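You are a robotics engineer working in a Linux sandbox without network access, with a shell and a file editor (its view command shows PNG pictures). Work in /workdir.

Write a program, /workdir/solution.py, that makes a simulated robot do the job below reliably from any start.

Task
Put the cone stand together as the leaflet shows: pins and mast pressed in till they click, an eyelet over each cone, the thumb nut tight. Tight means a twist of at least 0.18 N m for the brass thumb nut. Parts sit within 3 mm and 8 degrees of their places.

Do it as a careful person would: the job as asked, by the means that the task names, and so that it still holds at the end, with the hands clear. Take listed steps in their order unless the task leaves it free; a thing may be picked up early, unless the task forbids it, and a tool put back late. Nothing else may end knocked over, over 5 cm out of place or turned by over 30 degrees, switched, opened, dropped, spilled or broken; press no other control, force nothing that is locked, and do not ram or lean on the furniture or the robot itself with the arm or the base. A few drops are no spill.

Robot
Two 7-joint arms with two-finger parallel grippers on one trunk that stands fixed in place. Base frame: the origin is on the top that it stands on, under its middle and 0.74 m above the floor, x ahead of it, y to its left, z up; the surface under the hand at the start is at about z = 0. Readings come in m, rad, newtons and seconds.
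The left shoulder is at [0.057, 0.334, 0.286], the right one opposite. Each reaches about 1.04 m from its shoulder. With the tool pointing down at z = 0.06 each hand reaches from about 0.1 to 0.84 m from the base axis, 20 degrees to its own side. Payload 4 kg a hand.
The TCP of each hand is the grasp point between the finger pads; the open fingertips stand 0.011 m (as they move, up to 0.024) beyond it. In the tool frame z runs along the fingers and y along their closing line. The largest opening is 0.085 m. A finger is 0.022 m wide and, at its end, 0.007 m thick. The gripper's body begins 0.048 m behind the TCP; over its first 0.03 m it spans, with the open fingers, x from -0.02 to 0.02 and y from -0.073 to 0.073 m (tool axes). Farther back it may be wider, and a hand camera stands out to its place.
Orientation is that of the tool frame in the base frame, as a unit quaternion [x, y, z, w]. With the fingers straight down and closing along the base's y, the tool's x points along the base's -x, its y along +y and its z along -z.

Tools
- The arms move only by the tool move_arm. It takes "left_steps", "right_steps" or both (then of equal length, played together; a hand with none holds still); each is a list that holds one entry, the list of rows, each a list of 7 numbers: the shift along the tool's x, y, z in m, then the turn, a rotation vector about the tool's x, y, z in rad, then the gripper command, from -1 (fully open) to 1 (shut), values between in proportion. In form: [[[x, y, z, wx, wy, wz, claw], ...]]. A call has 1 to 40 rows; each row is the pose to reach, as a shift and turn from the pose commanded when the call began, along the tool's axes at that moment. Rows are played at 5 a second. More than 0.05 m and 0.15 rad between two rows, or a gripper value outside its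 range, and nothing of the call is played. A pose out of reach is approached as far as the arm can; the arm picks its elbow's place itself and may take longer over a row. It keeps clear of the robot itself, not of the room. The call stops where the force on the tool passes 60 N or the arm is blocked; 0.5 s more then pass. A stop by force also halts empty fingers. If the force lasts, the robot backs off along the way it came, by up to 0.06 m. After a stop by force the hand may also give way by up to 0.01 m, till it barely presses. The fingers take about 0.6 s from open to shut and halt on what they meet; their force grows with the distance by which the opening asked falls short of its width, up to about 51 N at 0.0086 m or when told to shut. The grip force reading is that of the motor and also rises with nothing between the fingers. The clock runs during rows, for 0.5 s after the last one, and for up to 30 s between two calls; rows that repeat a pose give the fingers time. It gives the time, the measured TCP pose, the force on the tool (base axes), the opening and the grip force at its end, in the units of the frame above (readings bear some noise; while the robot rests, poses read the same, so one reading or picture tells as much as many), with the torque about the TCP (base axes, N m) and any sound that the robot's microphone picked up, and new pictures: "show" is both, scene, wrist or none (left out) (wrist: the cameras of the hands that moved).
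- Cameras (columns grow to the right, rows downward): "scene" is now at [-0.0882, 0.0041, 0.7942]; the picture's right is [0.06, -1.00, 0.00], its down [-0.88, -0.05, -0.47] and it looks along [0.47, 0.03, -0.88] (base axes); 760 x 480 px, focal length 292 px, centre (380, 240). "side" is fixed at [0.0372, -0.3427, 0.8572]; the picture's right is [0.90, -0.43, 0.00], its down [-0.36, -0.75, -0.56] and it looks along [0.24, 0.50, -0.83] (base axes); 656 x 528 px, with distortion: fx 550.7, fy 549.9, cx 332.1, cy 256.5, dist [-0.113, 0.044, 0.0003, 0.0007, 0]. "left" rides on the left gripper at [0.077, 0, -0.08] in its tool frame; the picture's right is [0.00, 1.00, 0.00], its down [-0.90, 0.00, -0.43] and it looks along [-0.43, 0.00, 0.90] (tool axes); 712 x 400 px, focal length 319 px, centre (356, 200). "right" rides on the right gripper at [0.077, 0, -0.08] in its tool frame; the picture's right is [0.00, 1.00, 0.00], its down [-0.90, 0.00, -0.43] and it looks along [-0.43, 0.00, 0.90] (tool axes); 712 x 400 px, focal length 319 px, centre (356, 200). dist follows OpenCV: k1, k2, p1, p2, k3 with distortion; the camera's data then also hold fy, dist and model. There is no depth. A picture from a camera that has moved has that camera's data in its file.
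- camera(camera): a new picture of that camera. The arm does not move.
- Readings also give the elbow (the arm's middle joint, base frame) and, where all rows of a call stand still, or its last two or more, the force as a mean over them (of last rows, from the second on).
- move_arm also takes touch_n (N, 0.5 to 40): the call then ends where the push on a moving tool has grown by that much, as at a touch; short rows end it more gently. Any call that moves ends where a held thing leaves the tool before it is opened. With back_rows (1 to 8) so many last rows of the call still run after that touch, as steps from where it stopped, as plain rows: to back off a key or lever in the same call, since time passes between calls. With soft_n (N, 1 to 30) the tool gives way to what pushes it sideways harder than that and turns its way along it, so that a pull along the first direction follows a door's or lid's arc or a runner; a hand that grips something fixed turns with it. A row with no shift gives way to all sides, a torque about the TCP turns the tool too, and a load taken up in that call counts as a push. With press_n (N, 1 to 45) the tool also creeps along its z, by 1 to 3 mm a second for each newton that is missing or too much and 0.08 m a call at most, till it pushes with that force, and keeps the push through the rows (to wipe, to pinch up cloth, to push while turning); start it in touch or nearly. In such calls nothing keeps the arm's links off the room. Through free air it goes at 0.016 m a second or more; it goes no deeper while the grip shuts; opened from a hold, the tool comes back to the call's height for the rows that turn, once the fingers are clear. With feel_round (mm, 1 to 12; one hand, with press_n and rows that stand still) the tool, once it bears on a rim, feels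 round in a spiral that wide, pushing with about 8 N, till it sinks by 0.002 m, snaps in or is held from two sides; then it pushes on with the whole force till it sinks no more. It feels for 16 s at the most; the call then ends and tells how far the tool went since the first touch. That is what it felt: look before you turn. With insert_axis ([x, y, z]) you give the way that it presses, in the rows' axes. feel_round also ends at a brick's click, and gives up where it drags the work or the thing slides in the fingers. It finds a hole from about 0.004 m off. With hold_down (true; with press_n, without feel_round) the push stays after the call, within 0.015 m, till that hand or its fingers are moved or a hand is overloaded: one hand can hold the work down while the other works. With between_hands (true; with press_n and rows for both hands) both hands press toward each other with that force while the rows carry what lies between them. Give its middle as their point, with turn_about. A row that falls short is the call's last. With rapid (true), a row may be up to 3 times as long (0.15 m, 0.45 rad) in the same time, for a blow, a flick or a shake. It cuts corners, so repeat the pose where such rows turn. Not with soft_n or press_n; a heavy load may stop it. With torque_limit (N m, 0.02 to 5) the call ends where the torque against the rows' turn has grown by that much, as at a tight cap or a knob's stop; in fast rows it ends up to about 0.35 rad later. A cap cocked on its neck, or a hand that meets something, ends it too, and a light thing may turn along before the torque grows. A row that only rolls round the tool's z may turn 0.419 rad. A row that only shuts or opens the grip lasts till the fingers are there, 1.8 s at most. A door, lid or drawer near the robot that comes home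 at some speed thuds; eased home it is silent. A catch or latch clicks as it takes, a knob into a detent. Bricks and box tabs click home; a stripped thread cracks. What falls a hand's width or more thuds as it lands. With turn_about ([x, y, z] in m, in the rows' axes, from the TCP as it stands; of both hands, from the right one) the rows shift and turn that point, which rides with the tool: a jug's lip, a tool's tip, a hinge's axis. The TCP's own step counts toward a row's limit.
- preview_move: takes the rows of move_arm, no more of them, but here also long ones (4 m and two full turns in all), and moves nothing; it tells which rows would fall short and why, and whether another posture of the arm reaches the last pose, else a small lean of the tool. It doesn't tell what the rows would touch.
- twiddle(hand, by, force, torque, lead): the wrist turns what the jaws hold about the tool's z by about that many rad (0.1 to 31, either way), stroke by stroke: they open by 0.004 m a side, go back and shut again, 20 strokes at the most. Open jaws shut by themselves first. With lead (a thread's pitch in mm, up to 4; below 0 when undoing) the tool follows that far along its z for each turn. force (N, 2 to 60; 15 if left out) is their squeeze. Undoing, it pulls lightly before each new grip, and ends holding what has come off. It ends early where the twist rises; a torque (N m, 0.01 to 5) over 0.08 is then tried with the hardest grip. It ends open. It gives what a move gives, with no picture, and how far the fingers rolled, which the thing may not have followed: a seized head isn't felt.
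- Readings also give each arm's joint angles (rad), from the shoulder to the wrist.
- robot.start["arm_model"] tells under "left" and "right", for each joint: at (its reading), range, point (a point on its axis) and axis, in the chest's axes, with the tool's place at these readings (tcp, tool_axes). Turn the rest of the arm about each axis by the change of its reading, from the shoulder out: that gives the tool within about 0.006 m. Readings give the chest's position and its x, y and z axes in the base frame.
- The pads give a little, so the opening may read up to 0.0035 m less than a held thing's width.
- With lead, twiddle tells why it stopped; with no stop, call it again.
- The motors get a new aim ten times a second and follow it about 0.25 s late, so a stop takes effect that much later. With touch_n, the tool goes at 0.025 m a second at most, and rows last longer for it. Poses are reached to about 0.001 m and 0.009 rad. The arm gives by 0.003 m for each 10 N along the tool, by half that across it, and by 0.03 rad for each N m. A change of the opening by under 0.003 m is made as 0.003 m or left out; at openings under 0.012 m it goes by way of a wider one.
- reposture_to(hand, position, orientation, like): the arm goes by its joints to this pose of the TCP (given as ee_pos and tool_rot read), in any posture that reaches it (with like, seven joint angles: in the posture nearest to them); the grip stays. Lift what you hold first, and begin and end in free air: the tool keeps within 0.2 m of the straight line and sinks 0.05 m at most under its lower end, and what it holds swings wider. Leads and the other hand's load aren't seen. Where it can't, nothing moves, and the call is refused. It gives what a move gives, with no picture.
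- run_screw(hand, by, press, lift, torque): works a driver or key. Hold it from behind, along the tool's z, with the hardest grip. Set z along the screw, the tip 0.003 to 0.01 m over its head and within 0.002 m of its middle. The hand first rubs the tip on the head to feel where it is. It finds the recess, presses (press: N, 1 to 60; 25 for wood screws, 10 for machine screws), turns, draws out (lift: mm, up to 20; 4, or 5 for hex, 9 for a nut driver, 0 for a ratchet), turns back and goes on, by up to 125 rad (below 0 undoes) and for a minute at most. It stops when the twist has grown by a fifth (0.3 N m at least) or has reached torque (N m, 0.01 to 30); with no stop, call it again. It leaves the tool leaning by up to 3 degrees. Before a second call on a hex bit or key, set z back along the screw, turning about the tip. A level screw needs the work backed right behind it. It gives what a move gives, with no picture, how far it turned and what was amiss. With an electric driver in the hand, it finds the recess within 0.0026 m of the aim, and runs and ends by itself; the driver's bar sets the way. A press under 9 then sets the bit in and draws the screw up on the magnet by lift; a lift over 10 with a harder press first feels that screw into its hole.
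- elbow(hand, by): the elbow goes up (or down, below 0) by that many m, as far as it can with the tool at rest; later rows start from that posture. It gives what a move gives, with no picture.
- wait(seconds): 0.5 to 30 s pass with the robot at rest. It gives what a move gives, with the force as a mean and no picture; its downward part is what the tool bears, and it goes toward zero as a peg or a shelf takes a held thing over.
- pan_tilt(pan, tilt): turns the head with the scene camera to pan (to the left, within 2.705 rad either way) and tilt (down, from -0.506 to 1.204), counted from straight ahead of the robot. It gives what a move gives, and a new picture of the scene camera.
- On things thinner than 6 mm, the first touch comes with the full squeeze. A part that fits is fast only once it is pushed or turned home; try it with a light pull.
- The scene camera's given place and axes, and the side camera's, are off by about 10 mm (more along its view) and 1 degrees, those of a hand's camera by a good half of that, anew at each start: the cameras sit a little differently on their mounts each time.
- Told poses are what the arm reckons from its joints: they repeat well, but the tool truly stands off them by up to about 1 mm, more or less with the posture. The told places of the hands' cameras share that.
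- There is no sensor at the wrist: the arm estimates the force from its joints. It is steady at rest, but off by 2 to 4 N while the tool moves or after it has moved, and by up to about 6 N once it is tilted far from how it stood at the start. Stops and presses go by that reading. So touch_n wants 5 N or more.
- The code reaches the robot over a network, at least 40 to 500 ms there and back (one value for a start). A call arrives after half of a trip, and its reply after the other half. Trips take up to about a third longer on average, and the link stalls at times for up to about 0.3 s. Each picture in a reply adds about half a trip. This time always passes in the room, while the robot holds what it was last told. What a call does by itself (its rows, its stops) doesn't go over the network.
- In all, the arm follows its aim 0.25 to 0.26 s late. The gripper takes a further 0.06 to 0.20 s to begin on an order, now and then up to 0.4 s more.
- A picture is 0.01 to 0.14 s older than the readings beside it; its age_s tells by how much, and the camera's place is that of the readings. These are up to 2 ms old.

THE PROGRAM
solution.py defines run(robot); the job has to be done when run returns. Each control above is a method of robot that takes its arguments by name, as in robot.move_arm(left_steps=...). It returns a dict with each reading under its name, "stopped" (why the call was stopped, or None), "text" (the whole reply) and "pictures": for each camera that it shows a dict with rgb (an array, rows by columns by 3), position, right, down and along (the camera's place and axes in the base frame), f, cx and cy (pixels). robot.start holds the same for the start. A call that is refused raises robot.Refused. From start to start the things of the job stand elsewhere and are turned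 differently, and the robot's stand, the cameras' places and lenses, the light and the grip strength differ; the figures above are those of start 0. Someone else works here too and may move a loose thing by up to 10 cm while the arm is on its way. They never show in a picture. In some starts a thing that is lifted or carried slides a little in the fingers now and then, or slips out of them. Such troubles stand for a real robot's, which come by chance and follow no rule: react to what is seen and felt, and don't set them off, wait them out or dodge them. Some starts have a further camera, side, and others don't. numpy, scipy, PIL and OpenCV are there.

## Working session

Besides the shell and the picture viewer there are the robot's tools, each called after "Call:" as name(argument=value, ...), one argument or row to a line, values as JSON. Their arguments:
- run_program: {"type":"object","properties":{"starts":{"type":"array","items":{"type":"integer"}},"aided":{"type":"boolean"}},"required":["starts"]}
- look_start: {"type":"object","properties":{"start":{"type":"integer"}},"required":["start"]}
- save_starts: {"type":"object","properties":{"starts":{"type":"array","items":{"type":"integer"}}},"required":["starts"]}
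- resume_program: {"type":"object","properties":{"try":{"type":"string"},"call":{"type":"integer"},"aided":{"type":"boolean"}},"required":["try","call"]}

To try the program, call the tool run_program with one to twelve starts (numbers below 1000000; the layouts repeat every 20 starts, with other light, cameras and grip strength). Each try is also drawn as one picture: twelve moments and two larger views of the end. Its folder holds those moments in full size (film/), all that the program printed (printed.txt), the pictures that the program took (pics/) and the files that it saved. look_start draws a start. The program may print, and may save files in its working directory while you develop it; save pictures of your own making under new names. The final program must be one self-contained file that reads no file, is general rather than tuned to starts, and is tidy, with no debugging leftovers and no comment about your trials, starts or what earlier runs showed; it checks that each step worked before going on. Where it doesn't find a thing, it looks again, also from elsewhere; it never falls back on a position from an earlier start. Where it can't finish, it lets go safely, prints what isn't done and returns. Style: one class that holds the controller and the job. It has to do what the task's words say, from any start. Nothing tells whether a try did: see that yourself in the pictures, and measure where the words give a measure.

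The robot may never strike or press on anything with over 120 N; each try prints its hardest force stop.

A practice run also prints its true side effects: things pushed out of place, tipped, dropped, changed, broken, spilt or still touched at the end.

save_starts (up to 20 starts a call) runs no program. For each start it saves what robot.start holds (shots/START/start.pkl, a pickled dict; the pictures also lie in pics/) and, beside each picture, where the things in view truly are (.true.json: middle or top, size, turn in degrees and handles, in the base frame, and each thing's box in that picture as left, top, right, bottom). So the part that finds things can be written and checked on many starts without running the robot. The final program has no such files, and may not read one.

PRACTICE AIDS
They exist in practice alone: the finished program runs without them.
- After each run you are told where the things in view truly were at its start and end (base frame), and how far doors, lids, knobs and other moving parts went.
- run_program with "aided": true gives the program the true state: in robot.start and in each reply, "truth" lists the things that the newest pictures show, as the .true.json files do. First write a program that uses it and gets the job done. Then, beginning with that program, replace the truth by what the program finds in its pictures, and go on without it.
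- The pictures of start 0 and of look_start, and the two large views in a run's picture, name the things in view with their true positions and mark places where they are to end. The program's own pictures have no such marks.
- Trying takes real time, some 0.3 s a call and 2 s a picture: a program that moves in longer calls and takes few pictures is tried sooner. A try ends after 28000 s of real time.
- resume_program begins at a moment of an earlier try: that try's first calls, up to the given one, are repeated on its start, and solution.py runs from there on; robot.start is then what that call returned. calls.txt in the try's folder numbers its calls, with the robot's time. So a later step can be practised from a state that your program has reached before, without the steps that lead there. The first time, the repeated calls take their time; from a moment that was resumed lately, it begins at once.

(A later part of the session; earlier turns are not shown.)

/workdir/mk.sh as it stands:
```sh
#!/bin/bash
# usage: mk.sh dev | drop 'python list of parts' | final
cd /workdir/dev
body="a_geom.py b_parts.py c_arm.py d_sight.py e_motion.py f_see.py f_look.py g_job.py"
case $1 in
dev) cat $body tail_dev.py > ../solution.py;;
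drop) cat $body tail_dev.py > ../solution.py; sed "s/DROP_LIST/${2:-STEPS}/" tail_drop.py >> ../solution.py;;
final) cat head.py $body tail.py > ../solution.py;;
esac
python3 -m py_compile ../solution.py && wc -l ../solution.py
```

```bash
cd /workdir && for a in "97 98" "96 98" "81 81"; do set -- $a; echo == $1; awk -v c=$2 '($1+0>0){n=$1} n>=c-12 && n<=c+8' runs/023_start$1/log.txt | cut -c1-200; done
```

```text
== 97
86 t 178 cpu 0.0 set_in/sink/press move_arm l {'press_n': 7} [0.2292, -0.0014, 0.0694] w 0.0344 F [-0.3, 0.3, 6.0]  
87 t 180 cpu 0.0 let_go/set_fingers move_arm l  [0.229, -0.0013, 0.0681] w 0.062 F [1.7, -0.4, 3.6]  
88 t 182 cpu 0.0 let_go/rise move_arm l  [0.2287, -0.001, 0.1355] w 0.062 F [0.0, 0.7, 1.1]  
89 cpu 0.0 shot 19 left seen_in_place/look
## measure_seated red cone sup 0.89 dz -0.3 at [230, -1, 59] lean 0
## fitting_grasp ('gold cone',) left cost 0.5 tool lean 0 cam 0.0 slant 0 tcp [0.0, 0.0, 44.0]
90 t 184 cpu 1.0 take/pick/close_in/travel/reach move_arm l  [0.2291, -0.0013, 0.1654] w 0.062 F [1.0, -0.1, 2.1]  
91 t 188 cpu 0.0 take/pick/close_in/travel/take_posture reposture_to l  [0.41, -0.0114, 0.1632] w 0.062 F [-0.2, 0.2, 1.9] dq 0.01 q [0.8, 0.6, -0.0, 1.6, 0.0, 1.0, -0.8] 
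92 cpu 0.0 shot 20 left take/pick/close_in/look
93 t 190 cpu 0.1 take/pick/close_in/reach move_arm l  [0.4101, -0.0098, 0.1018] w 0.062 F [-0.1, -2.2, 4.0]  
94 cpu 0.0 shot 21 left take/pick/close_in/look
95 t 191 cpu 0.1 take/pick/close_in/reach move_arm l  [0.41, -0.0097, 0.1015] w 0.062 F [0.6, 0.1, 3.0]  
96 t 195 cpu 0.0 take/pick/lower move_arm l {'touch_n': 10} [0.4095, -0.0091, 0.0433] w 0.062 F [0.3, -0.4, 2.7]  
97 t 196 cpu 0.0 take/pick/set_fingers move_arm l  [0.4095, -0.0091, 0.0433] w 0.0 F [0.3, -0.3, 2.7]  
98 t 198 cpu 0.0 take/pick/set_fingers move_arm l  [0.4095, -0.0091, 0.0433] w 0.062 F [0.3, -0.4, 2.7]  
!! Gold cone: the fingers didn't get hold of the gold cone.
99 t 201 cpu 0.0 recover/rise move_arm l  [0.4093, -0.0087, 0.1501] w 0.062 F [2.1, -0.4, 1.5]  
100 t 204 cpu 0.0 recover wait l  [0.4093, -0.0087, 0.1499] w 0.062 F [2.0, -0.5, 1.5]  
101 t 207 cpu 0.5 find/lookouts/views_round/travel/take_posture reposture_to l  [0.454, 0.016, 0.2803] w 0.062 F [2.2, 0.4, -0.3] dq 0.01 q [0.7, 0.5, 0.0, 1.3, -0.0, 1.4, -1.2] 
102 t 208 cpu 0.0 find/lookouts/views_round/travel/set_fingers move_arm l  [0.4527, 0.0161, 0.2798] w 0.0853 F [1.2, 1.0, 1.1]  
103 cpu 0.0 shot 22 left find/lookouts/views_round/look
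## locate_fallen gold cone views 1 score 0.73 at [469, 42, 33] lean 0
104 t 211 cpu 1.0 search/inspect/views_round/travel/take_posture reposture_to l  [0.513, 0.0672, 0.1801] w 0.0853 F [1.2, -1.1, 2.4] dq 0.02 q [0.5, 0.6, 0.0, 1.4, -0.0, 1.1, -1.0] 
105 cpu 0.0 shot 23 left find/search/inspect/views_round/look
106 t 218 cpu 0.4 search/inspect/views_round/travel/take_posture reposture_to l  [0.4694, -0.009, 0.1595] w 0.0853 F [0.8, 0.9, 3.1] dq 0.04 q [0.7, 0.7, -0.0, 1.4, 0.0, 1.1, 0.9] 
== 96
86 t 186 cpu 1.0 take/pick/close_in/travel/reach move_arm r  [0.2979, 0.0308, 0.1619] w 0.0621 F [1.6, -1.5, -2.6]  
87 t 188 cpu 0.0 take/pick/close_in/travel/take_posture reposture_to r  [0.3697, -0.1506, 0.1632] w 0.0621 F [1.4, 0.6, -0.9] dq 0.01 q [0.5, 0.3, -0.0, 2.0, -0.0, 0.8, 0.1] 
88 cpu 0.0 shot 20 right take/pick/close_in/look
89 t 189 cpu 0.1 take/pick/close_in/reach move_arm r  [0.3682, -0.1504, 0.1015] w 0.0621 F [0.1, -0.4, -0.9]  
90 cpu 0.0 shot 21 right take/pick/close_in/look
91 t 191 cpu 0.1 take/pick/close_in/reach move_arm r  [0.3682, -0.1503, 0.1017] w 0.0621 F [0.1, -0.3, -0.3]  
92 t 194 cpu 0.0 take/pick/lower move_arm r {'touch_n': 10} [0.3688, -0.15, 0.0436] w 0.0621 F [1.7, -0.4, -0.9]  
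93 t 196 cpu 0.0 take/pick/set_fingers move_arm r  [0.3685, -0.1501, 0.0438] w 0.0348 F [1.6, 0.2, -1.4]  
94 t 198 cpu 0.0 take/lift_out/rise move_arm r  [0.3686, -0.1507, 0.0995] w 0.0316 F [1.7, -0.5, -2.7]  
95 t 201 cpu 0.5 line_up/travel/take_posture reposture_to r  [0.3349, 0.1342, 0.1964] w 0.0316 F [1.4, -2.0, -0.8] dq 0.03 q [1.0, 0.6, -0.0, 1.3, 0.0, 1.2, 0.2] 
96 t 203 cpu 0.0 line_up/travel/reach move_arm r  [0.3348, 0.1343, 0.1667] w 0.0316 F [1.1, -1.7, -1.3]  
97 t 204 cpu 0.0 line_up/lower move_arm r {'touch_n': 10} [0.3348, 0.1345, 0.1466] w 0.0316 F [1.6, 0.0, -1.5]  
98 cpu 0.0 shot 22 right line_up/look
## measure_load gold cone False slant 0.1 at [335, 134, 136] lean 0
!! Gold cone: the gold cone doesn't show in the fingers as it should.
99 cpu 0.8 shot 23 right recover/look
## measure_load gold cone False slant 0.1 at [335, 134, 136] lean 0
100 t 208 cpu 0.8 recover/lift_out/rise move_arm r  [0.3346, 0.1346, 0.2018] w 0.0316 F [2.1, -1.3, -2.3]  
## choose_set_down ('right', 'gold cone') right cost 2.5 tool lean 0 cam 0.0 rest 0
101 t 210 cpu 0.8 recover/set_aside/travel/reach move_arm r  [0.3345, 0.1351, 0.2322] w 0.0316 F [1.0, -1.6, -2.0]  
102 t 214 cpu 0.0 recover/set_aside/travel/take_posture reposture_to r  [0.194, -0.0881, 0.1436] w 0.0316 F [1.3, -1.5, 0.5] dq 0.01 q [0.7, 0.2, -0.4, 2.3, 0.1, 0.7, 0.9] 
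103 t 215 cpu 0.0 recover/set_aside/travel/reach move_arm r  [0.1939, -0.0877, 0.0841] w 0.0316 F [3.6, -1.4, -1.2]  
104 cpu 0.0 shot 24 right recover/set_aside/look
## measure_load gold cone False slant 0.1 at [194, -88, 73] lean 0
105 t 218 cpu 0.7 recover/set_aside/lower move_arm r {'touch_n': 10} [0.1941, -0.0876, 0.0644] w 0.0316 F [2.5, -1.5, -0.5]  
106 t 219 cpu 0.0 recover/set_aside/lower move_arm r {'touch_n': 10} [0.194, -0.0872, 0.0642] w 0.0316 F [2.7, -1.3, -2.0]  stopped in row 2 (right hand): the force on the tool changed by as much as w
== 81
69 cpu 0.0 shot 19 left find/inspect/inspect/views_round/look
70 t 167 cpu 0.4 inspect/inspect/views_round/travel/take_posture reposture_to l  [0.1673, 0.0874, 0.1313] w 0.0848 F [0.4, 1.2, -0.5] dq 0.05 q [1.1, 0.2, -0.1, 2.3, 0.0, 0.6, 2.0] 
71 cpu 0.0 shot 20 left find/inspect/inspect/views_round/look
## locate_fallen second pin views 3 score 0.74 at [218, 86, 18] lean 116
## fitting_grasp ('second pin',) none
## turning_grasp ('second pin',) left cost 20.5 tool lean 34 cam -0.6 slant 82 tcp [15.0, 0.0, 38.0]
72 t 175 cpu 5.7 take/pick/close_in/travel/set_fingers move_arm l  [0.1673, 0.0874, 0.1312] w 0.0221 F [0.5, 1.3, -0.5]  
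73 t 179 cpu 0.2 take/pick/close_in/travel/take_posture reposture_to l  [0.2092, 0.0849, 0.1796] w 0.0221 F [1.0, 1.1, 0.2] dq 0.03 q [1.6, 0.2, -0.0, 2.3, 0.7, 0.9, 0.7] 
74 t 181 cpu 0.0 take/pick/close_in/travel/reach move_arm l  [0.2095, 0.0843, 0.1497] w 0.0221 F [0.1, 1.6, 0.6]  
75 cpu 0.0 shot 21 left take/pick/close_in/look
76 t 182 cpu 0.1 take/pick/close_in/reach move_arm l  [0.21, 0.0859, 0.0846] w 0.0221 F [2.3, 1.1, -0.6]  
77 cpu 0.0 shot 22 left take/pick/close_in/look
78 t 184 cpu 0.1 take/pick/close_in/reach move_arm l  [0.2101, 0.0858, 0.0849] w 0.0221 F [2.3, 1.1, -0.7]  
79 t 186 cpu 0.0 take/pick/lower move_arm l {'touch_n': 10} [0.2105, 0.0858, 0.0558] w 0.0221 F [1.0, 0.7, 2.5]  stopped in row 9 (left hand): the force on the tool changed by as much as was asked; th
80 t 187 cpu 0.0 take/pick/lower move_arm l {'touch_n': 10} [0.2099, 0.0857, 0.0556] w 0.0221 F [0.0, 1.2, 2.4]  stopped in row 3 (left hand): the force on the tool changed by as much as was asked; th
81 t 189 cpu 0.0 take/pick/lower move_arm l {'touch_n': 10} [0.2097, 0.086, 0.0555] w 0.0221 F [-1.0, 0.8, 2.5]  stopped in row 3 (left hand): the force on the tool changed by as much as was asked; th
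!! Second pin: the fingers didn't get hold of the second pin.
82 t 191 cpu 0.0 recover/rise move_arm l  [0.2111, 0.0863, 0.1497] w 0.0221 F [2.2, 0.8, -1.4]  
83 t 195 cpu 0.0 recover wait l  [0.211, 0.0864, 0.1494] w 0.0221 F [2.2, 0.8, -1.4]  
84 t 197 cpu 0.4 find/lookouts/views_round/travel/reach move_arm l  [0.2102, 0.0861, 0.1792] w 0.0221 F [1.1, 1.5, -0.9]  
85 t 200 cpu 0.0 find/lookouts/views_round/travel/take_posture reposture_to l  [0.2253, 0.0506, 0.2799] w 0.0221 F [2.2, 0.7, -0.2] dq 0.11 q [1.1, 0.1, 0.1, 1.9, -0.0, 1.2, 1.1] 
86 t 201 cpu 0.0 find/lookouts/views_round/travel/set_fingers move_arm l  [0.2253, 0.0506, 0.2799] w 0.0851 F [2.1, 0.6, -0.2]  
87 cpu 0.0 shot 23 left find/lookouts/views_round/look
## locate_fallen second pin views 1 score 0.84 at [217, 86, 20] lean 120
88 t 204 cpu 1.1 search/inspect/views_round/travel/take_posture reposture_to l  [0.1921, 0.0429, 0.1807] w 0.0851 F [2.2, 0.5, 1.8] dq 0.04 q [1.2, 0.2, 0.0, 2.1, -0.0, 0.8, 1.0] 
89 cpu 0.0 shot 24 left find/search/inspect/views_round/look
```

```bash
cd /workdir && ./mk.sh final && grep -n "open(\|pickle\|truth\|import \|start [0-9]\|TODO" solution.py; head -22 solution.py; tail -22 solution.py; md5sum solution.py
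```

```text
1778 ../solution.py
8:from contextlib import suppress
9:from itertools import chain, product
10:from types import SimpleNamespace as Rec
12:import cv2
13:import numpy as np
14:from scipy.optimize import least_squares
15:from scipy.spatial.transform import Rotation
"""Puts the cone stand together: two pins, two cones, the mast, the guide bar and the thumb nut.

Things are found by their colours and measured by fitting the edges of small solid models to the
pictures. Each hand's camera is first calibrated on the base. A part is measured again in the
fingers over its place, let in by feel, and looked at once it is let go. One that has slipped out
is sought, stood up in stages and fitted again.
"""
from contextlib import suppress
from itertools import chain, product
from types import SimpleNamespace as Rec

import cv2
import numpy as np
from scipy.optimize import least_squares
from scipy.spatial.transform import Rotation

MM = 0.001
UP = np.array([0.0, 0.0, 1.0])


def changed(record, **fields):
    return Rec(**{**vars(record), **fields})
                with suppress(RuntimeError):
                    self.lower(hand, shifted(self.tool(hand), -carry(self.place_of(name), STEPS[name].body.corners)[:, 2].min() * UP))
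                    self.let_go(hand, name, self.things[name].width + 2 * FINGER_ROOM)
        if self.busy is not None:
            with suppress(RuntimeError):
                self.rise(self.busy, 0.08)

    def run(self):
        undone = list(STEPS)
        try:
            self.survey()
            while undone:
                self.complete(undone[0])
                undone.pop(0)
        except (RuntimeError, LookupError) as trouble:
            print(f"Giving up: {trouble}.")
        self.withdraw()
        print("Not fitted: " + ", ".join(undone) + "." if undone else "The cone stand is put together.")


def run(robot):
    ConeStandJob(robot).run()
d9dbbb5cf6a1e9161d020ff0d446e0e5  solution.py
```

Call:
run_program(
  starts=[118,100,137,141,164,185,206,227,253,279,282,309],
  aided=false,
)

```text
start 118: the program ran to its end; ended at 591 s after 206 calls; force stops 0; side effects: none; picture: runs/030_start118/film.png
truly, at the start (base frame, m): cone stand base middle [0.264, 0.065, 0.018], turned -97.0 degrees; red thread cone middle [0.392, 0.063, 0.033], turned -63.0 degrees; gold thread cone middle [0.44, -0.25, 0.033], turned 135.0 degrees; thread guide bar middle [0.157, -0.149, 0.005], turned -120.0 degrees; spool pin middle [0.198, 0.308, 0.057], turned 65.0 degrees; spool pin middle [0.248, 0.286, 0.057], turned 65.0 degrees; square mast middle [0.298, 0.263, 0.101], turned -115.0 degrees; brass thumb nut middle [0.122, 0.09, 0.009], turned -20.0 degrees; cone stand leaflet middle [0.539, 0.054, 0.133], turned -91.0 degrees; parts block middle [0.248, 0.286, 0.016], turned -25.0 degrees; blue large triangle patch middle [0.376, 0.57, 0.01], turned -88.0 degrees
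truly, at the end (base frame, m): cone stand base middle [0.264, 0.064, 0.018], turned -97.0 degrees; red thread cone middle [0.257, 0.009, 0.059], turned -156.0 degrees; gold thread cone middle [0.27, 0.119, 0.059], turned -37.0 degrees; thread guide bar middle [0.264, 0.064, 0.186], turned -97.0 degrees; spool pin middle [0.257, 0.01, 0.048], turned 113.0 degrees; spool pin middle [0.271, 0.119, 0.048], turned 128.0 degrees; square mast middle [0.264, 0.064, 0.104], turned -97.0 degrees; brass thumb nut middle [0.264, 0.064, 0.199], turned 45.0 degrees; cone stand leaflet middle [0.539, 0.054, 0.133], turned -91.0 degrees; parts block middle [0.248, 0.286, 0.016], turned -24.0 degrees
The cone stand is put together.

start 100: the program ran to its end; ended at 579 s after 197 calls; force stops 0; side effects: none; picture: runs/030_start100/film.png
truly, at the start (base frame, m): cone stand base middle [0.24, 0.018, 0.018], turned -131.0 degrees; red thread cone middle [0.245, 0.225, 0.033], turned -58.0 degrees; gold thread cone middle [0.421, -0.011, 0.033], turned 49.0 degrees; thread guide bar middle [0.203, -0.183, 0.005], turned -88.0 degrees; spool pin middle [0.334, 0.151, 0.057], turned 66.0 degrees; spool pin middle [0.384, 0.128, 0.057], turned 66.0 degrees; square mast middle [0.434, 0.106, 0.101], turned -114.0 degrees; brass thumb nut middle [0.317, -0.04, 0.009], turned -104.0 degrees; cone stand leaflet middle [0.467, -0.156, 0.133], turned -135.0 degrees; parts block middle [0.384, 0.128, 0.016], turned -24.0 degrees; red small triangle patch middle [0.571, 0.414, 0.01], turned -135.0 degrees
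truly, at the end (base frame, m): cone stand base middle [0.24, 0.018, 0.018], turned -131.0 degrees; red thread cone middle [0.204, -0.023, 0.059], turned -137.0 degrees; gold thread cone middle [0.276, 0.059, 0.059], turned 140.0 degrees; thread guide bar middle [0.24, 0.018, 0.186], turned -131.0 degrees; spool pin middle [0.204, -0.023, 0.048], turned 49.0 degrees; spool pin middle [0.276, 0.059, 0.048], turned 94.0 degrees; square mast middle [0.24, 0.018, 0.104], turned -131.0 degrees; brass thumb nut middle [0.24, 0.018, 0.199], turned -10.0 degrees; parts block middle [0.384, 0.128, 0.016], turned -24.0 degrees; cone stand leaflet middle [0.467, -0.156, 0.133], turned -135.0 degrees
The cone stand is put together.

start 137: the program ran to its end; ended at 583 s after 190 calls; force stops 0; side effects: none; picture: runs/030_start137/film.png
truly, at the start (base frame, m): cone stand base middle [0.272, 0.035, 0.018], turned 39.0 degrees; red thread cone middle [0.076, -0.091, 0.033], turned -130.0 degrees; gold thread cone middle [0.41, -0.009, 0.033], turned 116.0 degrees; thread guide bar middle [0.111, -0.164, 0.005], turned 53.0 degrees; spool pin middle [0.391, 0.239, 0.057], turned 11.0 degrees; spool pin middle [0.401, 0.185, 0.057], turned 11.0 degrees; square mast middle [0.411, 0.131, 0.101], turned -169.0 degrees; brass thumb nut middle [0.114, 0.056, 0.009], turned 150.0 degrees; cone stand leaflet middle [0.482, -0.148, 0.133], turned -134.0 degrees; parts block middle [0.401, 0.185, 0.016], turned -79.0 degrees; red small triangle patch middle [0.571, 0.414, 0.01], turned -135.0 degrees; yellow large triangle patch middle [0.665, 0.395, 0.01], turned -138.0 degrees; red small triangle patch middle [0.631, 0.474, 0.01], turned -135.0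 degrees; blue large triangle patch middle [0.704, 0.314, 0.01], turned -133.0 degrees
truly, at the end (base frame, m): cone stand base middle [0.272, 0.035, 0.018], turned 39.0 degrees; red thread cone middle [0.229, 0.0, 0.059], turned -54.0 degrees; gold thread cone middle [0.314, 0.069, 0.059], turned -149.0 degrees; thread guide bar middle [0.272, 0.035, 0.186], turned 40.0 degrees; spool pin middle [0.229, 0.0, 0.048], turned -36.0 degrees; spool pin middle [0.314, 0.069, 0.048], turned -95.0 degrees; square mast middle [0.272, 0.035, 0.104], turned 129.0 degrees; brass thumb nut middle [0.272, 0.035, 0.199], turned 22.0 degrees; cone stand leaflet middle [0.482, -0.148, 0.133], turned -134.0 degrees; parts block middle [0.399, 0.186, 0.016], turned -79.0 degrees
The cone stand is put together.

start 141: the program ran to its end; ended at 716 s after 254 calls; force stops 0; side effects: none; picture: runs/030_start141/film.png
truly, at the start (base frame, m): cone stand base middle [0.283, 0.036, 0.018], turned 78.0 degrees; red thread cone middle [0.002, -0.211, 0.033], turned 20.0 degrees; gold thread cone middle [0.102, -0.131, 0.033], turned 6.0 degrees; thread guide bar middle [0.103, 0.119, 0.005], turned 53.0 degrees; spool pin middle [0.395, 0.238, 0.057], turned 29.0 degrees; spool pin middle [0.422, 0.19, 0.057], turned 29.0 degrees; square mast middle [0.448, 0.142, 0.101], turned -151.0 degrees; brass thumb nut middle [0.148, 0.256, 0.009], turned 77.0 degrees; cone stand leaflet middle [0.48, -0.08, 0.133], turned -136.0 degrees; red small triangle patch middle [0.535, 0.45, 0.01], turned -135.0 degrees; yellow large triangle patch middle [0.63, 0.431, 0.01], turned -138.0 degrees; red small triangle patch middle [0.595, 0.51, 0.01], turned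 -135.0 degrees; blue large triangle patch middle [0.669, 0.349, 0.01], turned -133.0 degrees; red small triangle patch middle [0.656, 0.57, 0.01], turned -135.0 degrees; red small triangle patch middle [0.716, 0.51, 0.01], turned -135.0 degrees; yellow large triangle patch middle [0.761, 0.441, 0.01], turned -138.0 degrees
truly, at the end (base frame, m): cone stand base middle [0.283, 0.036, 0.018], turned 78.0 degrees; red thread cone middle [0.272, -0.018, 0.059], turned -63.0 degrees; gold thread cone middle [0.294, 0.089, 0.059], turned -126.0 degrees; thread guide bar middle [0.283, 0.036, 0.186], turned 78.0 degrees; spool pin middle [0.272, -0.018, 0.048], turned -26.0 degrees; spool pin middle [0.294, 0.09, 0.048], turned -69.0 degrees; square mast middle [0.283, 0.036, 0.104], turned 168.0 degrees; brass thumb nut middle [0.283, 0.036, 0.199], turned 48.0 degrees; cone stand leaflet middle [0.48, -0.08, 0.133], turned -136.0 degrees; parts block middle [0.421, 0.19, 0.016], turned -61.0 degrees
The cone stand is put together.

start 164: the program ran to its end; ended at 612 s after 203 calls; force stops 0; side effects: none; picture: runs/030_start164/film.png
truly, at the start (base frame, m): cone stand base middle [0.328, 0.105, 0.018], turned -135.0 degrees; red thread cone middle [0.103, 0.079, 0.033], turned 54.0 degrees; gold thread cone middle [0.277, -0.035, 0.033], turned 51.0 degrees; thread guide bar middle [0.42, 0.05, 0.005], turned -117.0 degrees; spool pin middle [0.444, 0.269, 0.057], turned 29.0 degrees; spool pin middle [0.471, 0.22, 0.057], turned 29.0 degrees; square mast middle [0.497, 0.172, 0.101], turned -151.0 degrees; brass thumb nut middle [0.257, 0.163, 0.009], turned -46.0 degrees; cone stand leaflet middle [0.527, -0.049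, 0.133], turned -134.0 degrees; parts block middle [0.471, 0.22, 0.016], turned -61.0 degrees; red small triangle patch middle [0.606, 0.45, 0.01], turned -135.0 degrees; yellow large triangle patch middle [0.7, 0.431, 0.01], turned -138.0 degrees; red small triangle patch middle [0.666, 0.51, 0.01], turned -135.0 degrees; blue large triangle patch middle [0.74, 0.35, 0.01], turned -133.0 degrees
truly, at the end (base frame, m): cone stand base middle [0.328, 0.104, 0.018], turned -135.0 degrees; red thread cone middle [0.289, 0.065, 0.059], turned -77.0 degrees; gold thread cone middle [0.368, 0.143, 0.059], turned -123.0 degrees; thread guide bar middle [0.328, 0.104, 0.186], turned -135.0 degrees; spool pin middle [0.288, 0.066, 0.048], turned -16.0 degrees; spool pin middle [0.367, 0.143, 0.048], turned -91.0 degrees; square mast middle [0.328, 0.104, 0.104], turned -135.0 degrees; brass thumb nut middle [0.328, 0.104, 0.199], turned -139.0 degrees; cone stand leaflet middle [0.527, -0.049, 0.133], turned -134.0 degrees; parts block middle [0.471, 0.221, 0.016], turned -62.0 degrees
The cone stand is put together.

start 185: the program ran to its end; ended at 564 s after 198 calls; force stops 0; side effects: none; picture: runs/030_start185/film.png
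truly, at the start (base frame, m): cone stand base middle [0.313, -0.356, 0.018], turned -91.0 degrees; red thread cone middle [0.449, -0.401, 0.033], turned -151.0 degrees; gold thread cone middle [0.422, -0.514, 0.033], turned -4.0 degrees; thread guide bar middle [0.233, -0.638, 0.005], turned -134.0 degrees; spool pin middle [0.373, -0.184, 0.057], turned 99.0 degrees; spool pin middle [0.427, -0.175, 0.057], turned 99.0 degrees; square mast middle [0.481, -0.166, 0.101], turned -81.0 degrees; brass thumb nut middle [0.488, -0.55, 0.009], turned -137.0 degrees; cone stand leaflet middle [0.641, -0.33, 0.133], turned -90.0 degrees; parts block middle [0.427, -0.175, 0.016], turned 9.0 degrees; blue large triangle patch middle [0.476, 0.17, 0.01], turned -88.0 degrees; blue large triangle patch middle [0.556, 0.19, 0.01], turned -88.0 degrees; yellow large triangle patch middle [0.391, 0.2, 0.01], turned -93.0 degrees; red small triangle patch middle [0.311, 0.146, 0.01], turned -90.0 degrees
truly, at the end (base frame, m): cone stand base middle [0.313, -0.356, 0.018], turned -91.0 degrees; red thread cone middle [0.312, -0.301, 0.059], turned -112.0 degrees; gold thread cone middle [0.312, -0.411, 0.059], turned 151.0 degrees; thread guide bar middle [0.313, -0.356, 0.186], turned -90.0 degrees; spool pin middle [0.313, -0.301, 0.048], turned 89.0 degrees; spool pin middle [0.312, -0.411, 0.048], turned 44.0 degrees; square mast middle [0.313, -0.356, 0.104], turned -90.0 degrees; brass thumb nut middle [0.313, -0.356, 0.199], turned -94.0 degrees; parts block middle [0.426, -0.175, 0.016], turned 9.0 degrees; cone stand leaflet middle [0.641, -0.33, 0.133], turned -90.0 degrees; red small triangle patch middle [0.396, 0.316, 0.01], turned -90.0 degrees; red small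 triangle patch middle [0.311, 0.316, 0.01], turned -90.0 degrees; yellow large triangle patch middle [0.476, 0.3, 0.01], turned -93.0 degrees; red small triangle patch middle [0.311, 0.231, 0.01], turned -90.0 degrees; yellow large triangle patch middle [0.391, 0.2, 0.01], turned -93.0 degrees; green square patch middle [0.209, 0.377, 0.01], turned -87.0 degrees
The cone stand is put together.

start 206: the program ran to its end; ended at 655 s after 224 calls; force stops 0; side effects: none; picture: runs/030_start206/film.png
truly, at the start (base frame, m): cone stand base middle [0.244, -0.137, 0.018], turned 105.0 degrees; red thread cone middle [0.473, -0.495, 0.033], turned 49.0 degrees; gold thread cone middle [0.374, -0.185, 0.033], turned -106.0 degrees; thread guide bar middle [0.259, -0.311, 0.005], turned 1.0 degrees; spool pin middle [0.296, 0.074, 0.057], turned 82.0 degrees; spool pin middle [0.35, 0.067, 0.057], turned 82.0 degrees; square mast middle [0.405, 0.059, 0.101], turned -98.0 degrees; brass thumb nut middle [0.418, -0.408, 0.009], turned 39.0 degrees; cone stand leaflet middle [0.59, -0.208, 0.133], turned -93.0 degrees; parts block middle [0.35, 0.067, 0.016], turned -8.0 degrees; blue large triangle patch middle [0.426, 0.32, 0.01], turned -88.0 degrees; blue large triangle patch middle [0.506, 0.34, 0.01], turned -88.0 degrees; yellow large triangle patch middle [0.341, 0.35, 0.01], turned -93.0 degrees; red small triangle patch middle [0.26, 0.297, 0.01], turned -90.0 degrees
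truly, at the end (base frame, m): cone stand base middle [0.244, -0.137, 0.018], turned 105.0 degrees; red thread cone middle [0.229, -0.085, 0.059], turned 88.0 degrees; gold thread cone middle [0.259, -0.19, 0.059], turned 20.0 degrees; thread guide bar middle [0.244, -0.137, 0.186], turned 105.0 degrees; spool pin middle [0.23, -0.084, 0.048], turned 93.0 degrees; spool pin middle [0.259, -0.19, 0.048], turned 31.0 degrees; square mast middle [0.244, -0.137, 0.104], turned -75.0 degrees; brass thumb nut middle [0.244, -0.137, 0.199], turned -86.0 degrees; parts block middle [0.35, 0.067, 0.016], turned -8.0 degrees; yellow large triangle patch middle [0.341, 0.35, 0.01], turned -93.0 degrees; blue large triangle patch middle [0.426, 0.32, 0.01], turned -88.0 degrees; cone stand leaflet middle [0.59, -0.208, 0.133], turned -93.0 degrees; red small triangle patch middle [0.26, 0.382, 0.01], turned -90.0 degrees; red small triangle patch middle [0.26, 0.297, 0.01], turned -90.0 degrees; yellow large triangle patch middle [0.426, 0.45, 0.01], turned -93.0 degrees; red small triangle patch middle [0.345, 0.467, 0.01], turned -90.0 degrees
Thumb nut: the thumb nut slipped out of the fingers.
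The cone stand is put together.

start 227: the program ran to its end; ended at 659 s after 206 calls; force stops 0; side effects: none; picture: runs/030_start227/film.png
truly, at the start (base frame, m): cone stand base middle [0.286, 0.074, 0.018], turned -42.0 degrees; red thread cone middle [0.207, -0.072, 0.033], turned -103.0 degrees; gold thread cone middle [0.141, -0.164, 0.033], turned -56.0 degrees; thread guide bar middle [0.055, 0.107, 0.005], turned -41.0 degrees; spool pin middle [0.314, 0.322, 0.057], turned 78.0 degrees; spool pin middle [0.368, 0.31, 0.057], turned 78.0 degrees; square mast middle [0.421, 0.299, 0.101], turned -102.0 degrees; brass thumb nut middle [0.364, 0.159, 0.009], turned 125.0 degrees; cone stand leaflet middle [0.49, -0.058, 0.133], turned -136.0 degrees; red small triangle patch middle [0.571, 0.485, 0.01], turned -135.0 degrees; parts block middle [0.368, 0.31, 0.016], turned -12.0 degrees; red small triangle patch middle [0.631, 0.545, 0.01], turned -135.0 degrees; yellow large triangle patch middle [0.665, 0.466, 0.01], turned -138.0 degrees; blue large triangle patch middle [0.704, 0.385, 0.01], turned -133.0 degrees; red small triangle patch middle [0.691, 0.605, 0.01], turned -135.0 degrees; red small triangle patch middle [0.751, 0.545, 0.01], turned -135.0 degrees
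truly, at the end (base frame, m): cone stand base middle [0.286, 0.074, 0.018], turned -42.0 degrees; red thread cone middle [0.245, 0.111, 0.059], turned 155.0 degrees; gold thread cone middle [0.326, 0.038, 0.059], turned 170.0 degrees; thread guide bar middle [0.286, 0.074, 0.186], turned -42.0 degrees; spool pin middle [0.245, 0.111, 0.048], turned -72.0 degrees; spool pin middle [0.327, 0.037, 0.048], turned 27.0 degrees; square mast middle [0.286, 0.074, 0.104], turned -132.0 degrees; brass thumb nut middle [0.286, 0.074, 0.199], turned 176.0 degrees; cone stand leaflet middle [0.49, -0.058, 0.133], turned -136.0 degrees; parts block middle [0.367, 0.311, 0.016], turned -12.0 degrees
The cone stand is put together.

start 253: the program ran to its end; ended at 763 s after 259 calls; force stops 0; side effects: none; picture: runs/030_start253/film.png
truly, at the start (base frame, m): cone stand base middle [0.387, 0.039, 0.018], turned -26.0 degrees; red thread cone middle [0.45, -0.242, 0.033], turned -52.0 degrees; gold thread cone middle [0.443, -0.094, 0.033], turned 172.0 degrees; thread guide bar middle [0.225, 0.01, 0.005], turned 55.0 degrees; spool pin middle [0.27, 0.198, 0.057], turned 98.0 degrees; spool pin middle [0.325, 0.206, 0.057], turned 98.0 degrees; square mast middle [0.379, 0.214, 0.101], turned -82.0 degrees; brass thumb nut middle [0.264, -0.177, 0.009], turned 85.0 degrees; blue large triangle patch middle [0.476, 0.47, 0.01], turned -88.0 degrees; blue large triangle patch middle [0.556, 0.49, 0.01], turned -88.0 degrees; cone stand leaflet middle [0.631, -0.102, 0.133], turned -89.0 degrees; yellow large triangle patch middle [0.391, 0.5, 0.01], turned -93.0 degrees; red small triangle patch middle [0.31, 0.447, 0.01], turned -90.0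 degrees; parts block middle [0.325, 0.206, 0.016], turned 8.0 degrees; yellow large triangle patch middle [0.476, 0.6, 0.01], turned -93.0 degrees; red small triangle patch middle [0.31, 0.532, 0.01], turned -90.0 degrees
truly, at the end (base frame, m): cone stand base middle [0.387, 0.039, 0.018], turned -26.0 degrees; red thread cone middle [0.338, 0.063, 0.059], turned 98.0 degrees; gold thread cone middle [0.436, 0.015, 0.059], turned 22.0 degrees; thread guide bar middle [0.387, 0.039, 0.186], turned -25.0 degrees; spool pin middle [0.338, 0.063, 0.048], turned -26.0 degrees; spool pin middle [0.437, 0.015, 0.048], turned 94.0 degrees; square mast middle [0.387, 0.039, 0.104], turned -116.0 degrees; brass thumb nut middle [0.387, 0.039, 0.199], turned -77.0 degrees; yellow large triangle patch middle [0.391, 0.5, 0.01], turned -93.0 degrees; red small triangle patch middle [0.31, 0.447, 0.01], turned -90.0 degrees; red small triangle patch middle [0.31, 0.532, 0.01], turned -90.0 degrees; blue large triangle patch middle [0.476, 0.47, 0.01], turned -88.0 degrees; parts block middle [0.325, 0.206, 0.016], turned 8.0 degrees; red small triangle patch middle [0.395, 0.617, 0.01], turned -90.0 degrees; red small triangle patch middle [0.31, 0.617, 0.01], turned -90.0 degrees; cone stand leaflet middle [0.631, -0.102, 0.133], turned -89.0 degrees
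Red cone: the red cone slipped out of the fingers.
Red cone: the red cone slipped out of the fingers.
The cone stand is put together.

start 279: the program ran to its end; ended at 629 s after 190 calls; force stops 0; side effects: none; picture: runs/030_start279/film.png
truly, at the start (base frame, m): cone stand base middle [0.231, 0.053, 0.018], turned -86.0 degrees; red thread cone middle [0.406, 0.131, 0.033], turned 5.0 degrees; gold thread cone middle [0.459, -0.222, 0.033], turned 92.0 degrees; thread guide bar middle [0.403, -0.121, 0.005], turned -57.0 degrees; spool pin middle [0.256, 0.237, 0.057], turned 88.0 degrees; spool pin middle [0.311, 0.235, 0.057], turned 88.0 degrees; square mast middle [0.366, 0.233, 0.101], turned -92.0 degrees; brass thumb nut middle [0.538, -0.252, 0.009], turned -169.0 degrees; cone stand leaflet middle [0.586, 0.031, 0.133], turned -93.0 degrees; parts block middle [0.311, 0.235, 0.016], turned -2.0 degrees; blue large triangle patch middle [0.426, 0.52, 0.01], turned -88.0 degrees; red small triangle patch middle [0.261, 0.496, 0.01], turned -90.0 degrees; yellow large triangle patch middle [0.341, 0.55, 0.01], turned -93.0 degrees; blue large triangle patch middle [0.506, 0.54, 0.01], turned -88.0 degrees
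truly, at the end (base frame, m): cone stand base middle [0.231, 0.053, 0.018], turned -86.0 degrees; red thread cone middle [0.227, 0.107, 0.059], turned 108.0 degrees; gold thread cone middle [0.236, -0.002, 0.059], turned -81.0 degrees; thread guide bar middle [0.231, 0.053, 0.186], turned -86.0 degrees; spool pin middle [0.227, 0.107, 0.048], turned 109.0 degrees; spool pin middle [0.235, -0.002, 0.048], turned 109.0 degrees; square mast middle [0.231, 0.053, 0.104], turned -86.0 degrees; brass thumb nut middle [0.231, 0.053, 0.199], turned 165.0 degrees; red small triangle patch middle [0.261, 0.581, 0.01], turned -90.0 degrees; red small triangle patch middle [0.261, 0.496, 0.01], turned -90.0 degrees; red small triangle patch middle [0.261, 0.666, 0.01], turned -90.0 degrees; green square patch middle [0.159, 0.727, 0.01], turned -87.0 degrees; yellow large triangle patch middle [0.341, 0.55, 0.01], turned -93.0 degrees; parts block middle [0.311, 0.234, 0.016], turned -2.0 degrees; red small triangle patch middle [0.346, 0.666, 0.01], turned -90.0 degrees; green square patch middle [0.159, 0.809, 0.01], turned -89.0 degrees
The cone stand is put together.

start 282: the program ran to its end; ended at 607 s after 205 calls; force stops 0; side effects: none; picture: runs/030_start282/film.png
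truly, at the start (base frame, m): cone stand base middle [0.203, 0.161, 0.018], turned 130.0 degrees; red thread cone middle [0.343, 0.034, 0.033], turned -15.0 degrees; gold thread cone middle [0.411, -0.215, 0.033], turned -29.0 degrees; thread guide bar middle [0.485, 0.033, 0.005], turned -71.0 degrees; spool pin middle [0.383, 0.247, 0.057], turned 95.0 degrees; spool pin middle [0.437, 0.252, 0.057], turned 95.0 degrees; square mast middle [0.492, 0.257, 0.101], turned -85.0 degrees; brass thumb nut middle [0.308, -0.155, 0.009], turned 174.0 degrees; blue large triangle patch middle [0.556, 0.59, 0.01], turned -88.0 degrees; blue large triangle patch middle [0.476, 0.57, 0.01], turned -88.0 degrees; parts block middle [0.437, 0.252, 0.016], turned 5.0 degrees; yellow large triangle patch middle [0.391, 0.6, 0.01], turned -93.0 degrees; cone stand leaflet middle [0.648, 0.048, 0.133], turned -90.0 degrees; red small triangle patch middle [0.311, 0.546, 0.01], turned -90.0 degrees; yellow large triangle patch middle [0.476, 0.7, 0.01], turned -93.0 degrees
truly, at the end (base frame, m): cone stand base middle [0.203, 0.161, 0.018], turned 130.0 degrees; red thread cone middle [0.167, 0.203, 0.059], turned 114.0 degrees; gold thread cone middle [0.238, 0.119, 0.059], turned 164.0 degrees; thread guide bar middle [0.203, 0.161, 0.186], turned -50.0 degrees; spool pin middle [0.168, 0.203, 0.048], turned 115.0 degrees; spool pin middle [0.238, 0.118, 0.048], turned 144.0 degrees; square mast middle [0.203, 0.161, 0.104], turned -140.0 degrees; brass thumb nut middle [0.203, 0.161, 0.199], turned 140.0 degrees; parts block middle [0.437, 0.251, 0.016], turned 6.0 degrees
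The cone stand is put together.

start 309: the program ran to its end; ended at 919 s after 298 calls; force stops 0; side effects: none; picture: runs/030_start309/film.png
truly, at the start (base frame, m): cone stand base middle [0.231, 0.009, 0.018], turned -135.0 degrees; red thread cone middle [0.127, 0.085, 0.033], turned -26.0 degrees; gold thread cone middle [0.375, -0.01, 0.033], turned -120.0 degrees; thread guide bar middle [0.086, -0.128, 0.005], turned -143.0 degrees; spool pin middle [0.31, 0.236, 0.057], turned 81.0 degrees; spool pin middle [0.364, 0.227, 0.057], turned 81.0 degrees; square mast middle [0.418, 0.219, 0.101], turned -99.0 degrees; brass thumb nut middle [0.267, -0.116, 0.009], turned -15.0 degrees; cone stand leaflet middle [0.454, -0.131, 0.133], turned -134.0 degrees; parts block middle [0.364, 0.227, 0.016], turned -9.0 degrees; red small triangle patch middle [0.535, 0.379, 0.01], turned -135.0 degrees; yellow large triangle patch middle [0.63, 0.36, 0.01], turned -138.0 degrees; red small triangle patch middle [0.595, 0.439, 0.01], turned -135.0 degrees
truly, at the end (base frame, m): cone stand base middle [0.231, 0.009, 0.018], turned -135.0 degrees; red thread cone middle [0.192, -0.029, 0.059], turned -160.0 degrees; gold thread cone middle [0.27, 0.048, 0.059], turned -20.0 degrees; thread guide bar middle [0.231, 0.009, 0.186], turned -134.0 degrees; spool pin middle [0.192, -0.03, 0.048], turned 15.0 degrees; spool pin middle [0.27, 0.048, 0.048], turned 120.0 degrees; square mast middle [0.231, 0.009, 0.104], turned -135.0 degrees; brass thumb nut middle [0.231, 0.009, 0.199], turned 115.0 degrees; cone stand leaflet middle [0.454, -0.131, 0.133], turned -134.0 degrees; parts block middle [0.364, 0.227, 0.016], turned -9.0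 degrees
Thumb nut: the thumb nut slipped out of the fingers.
Thumb nut: the thumb nut slipped out of the fingers.
The cone stand is put together.
```

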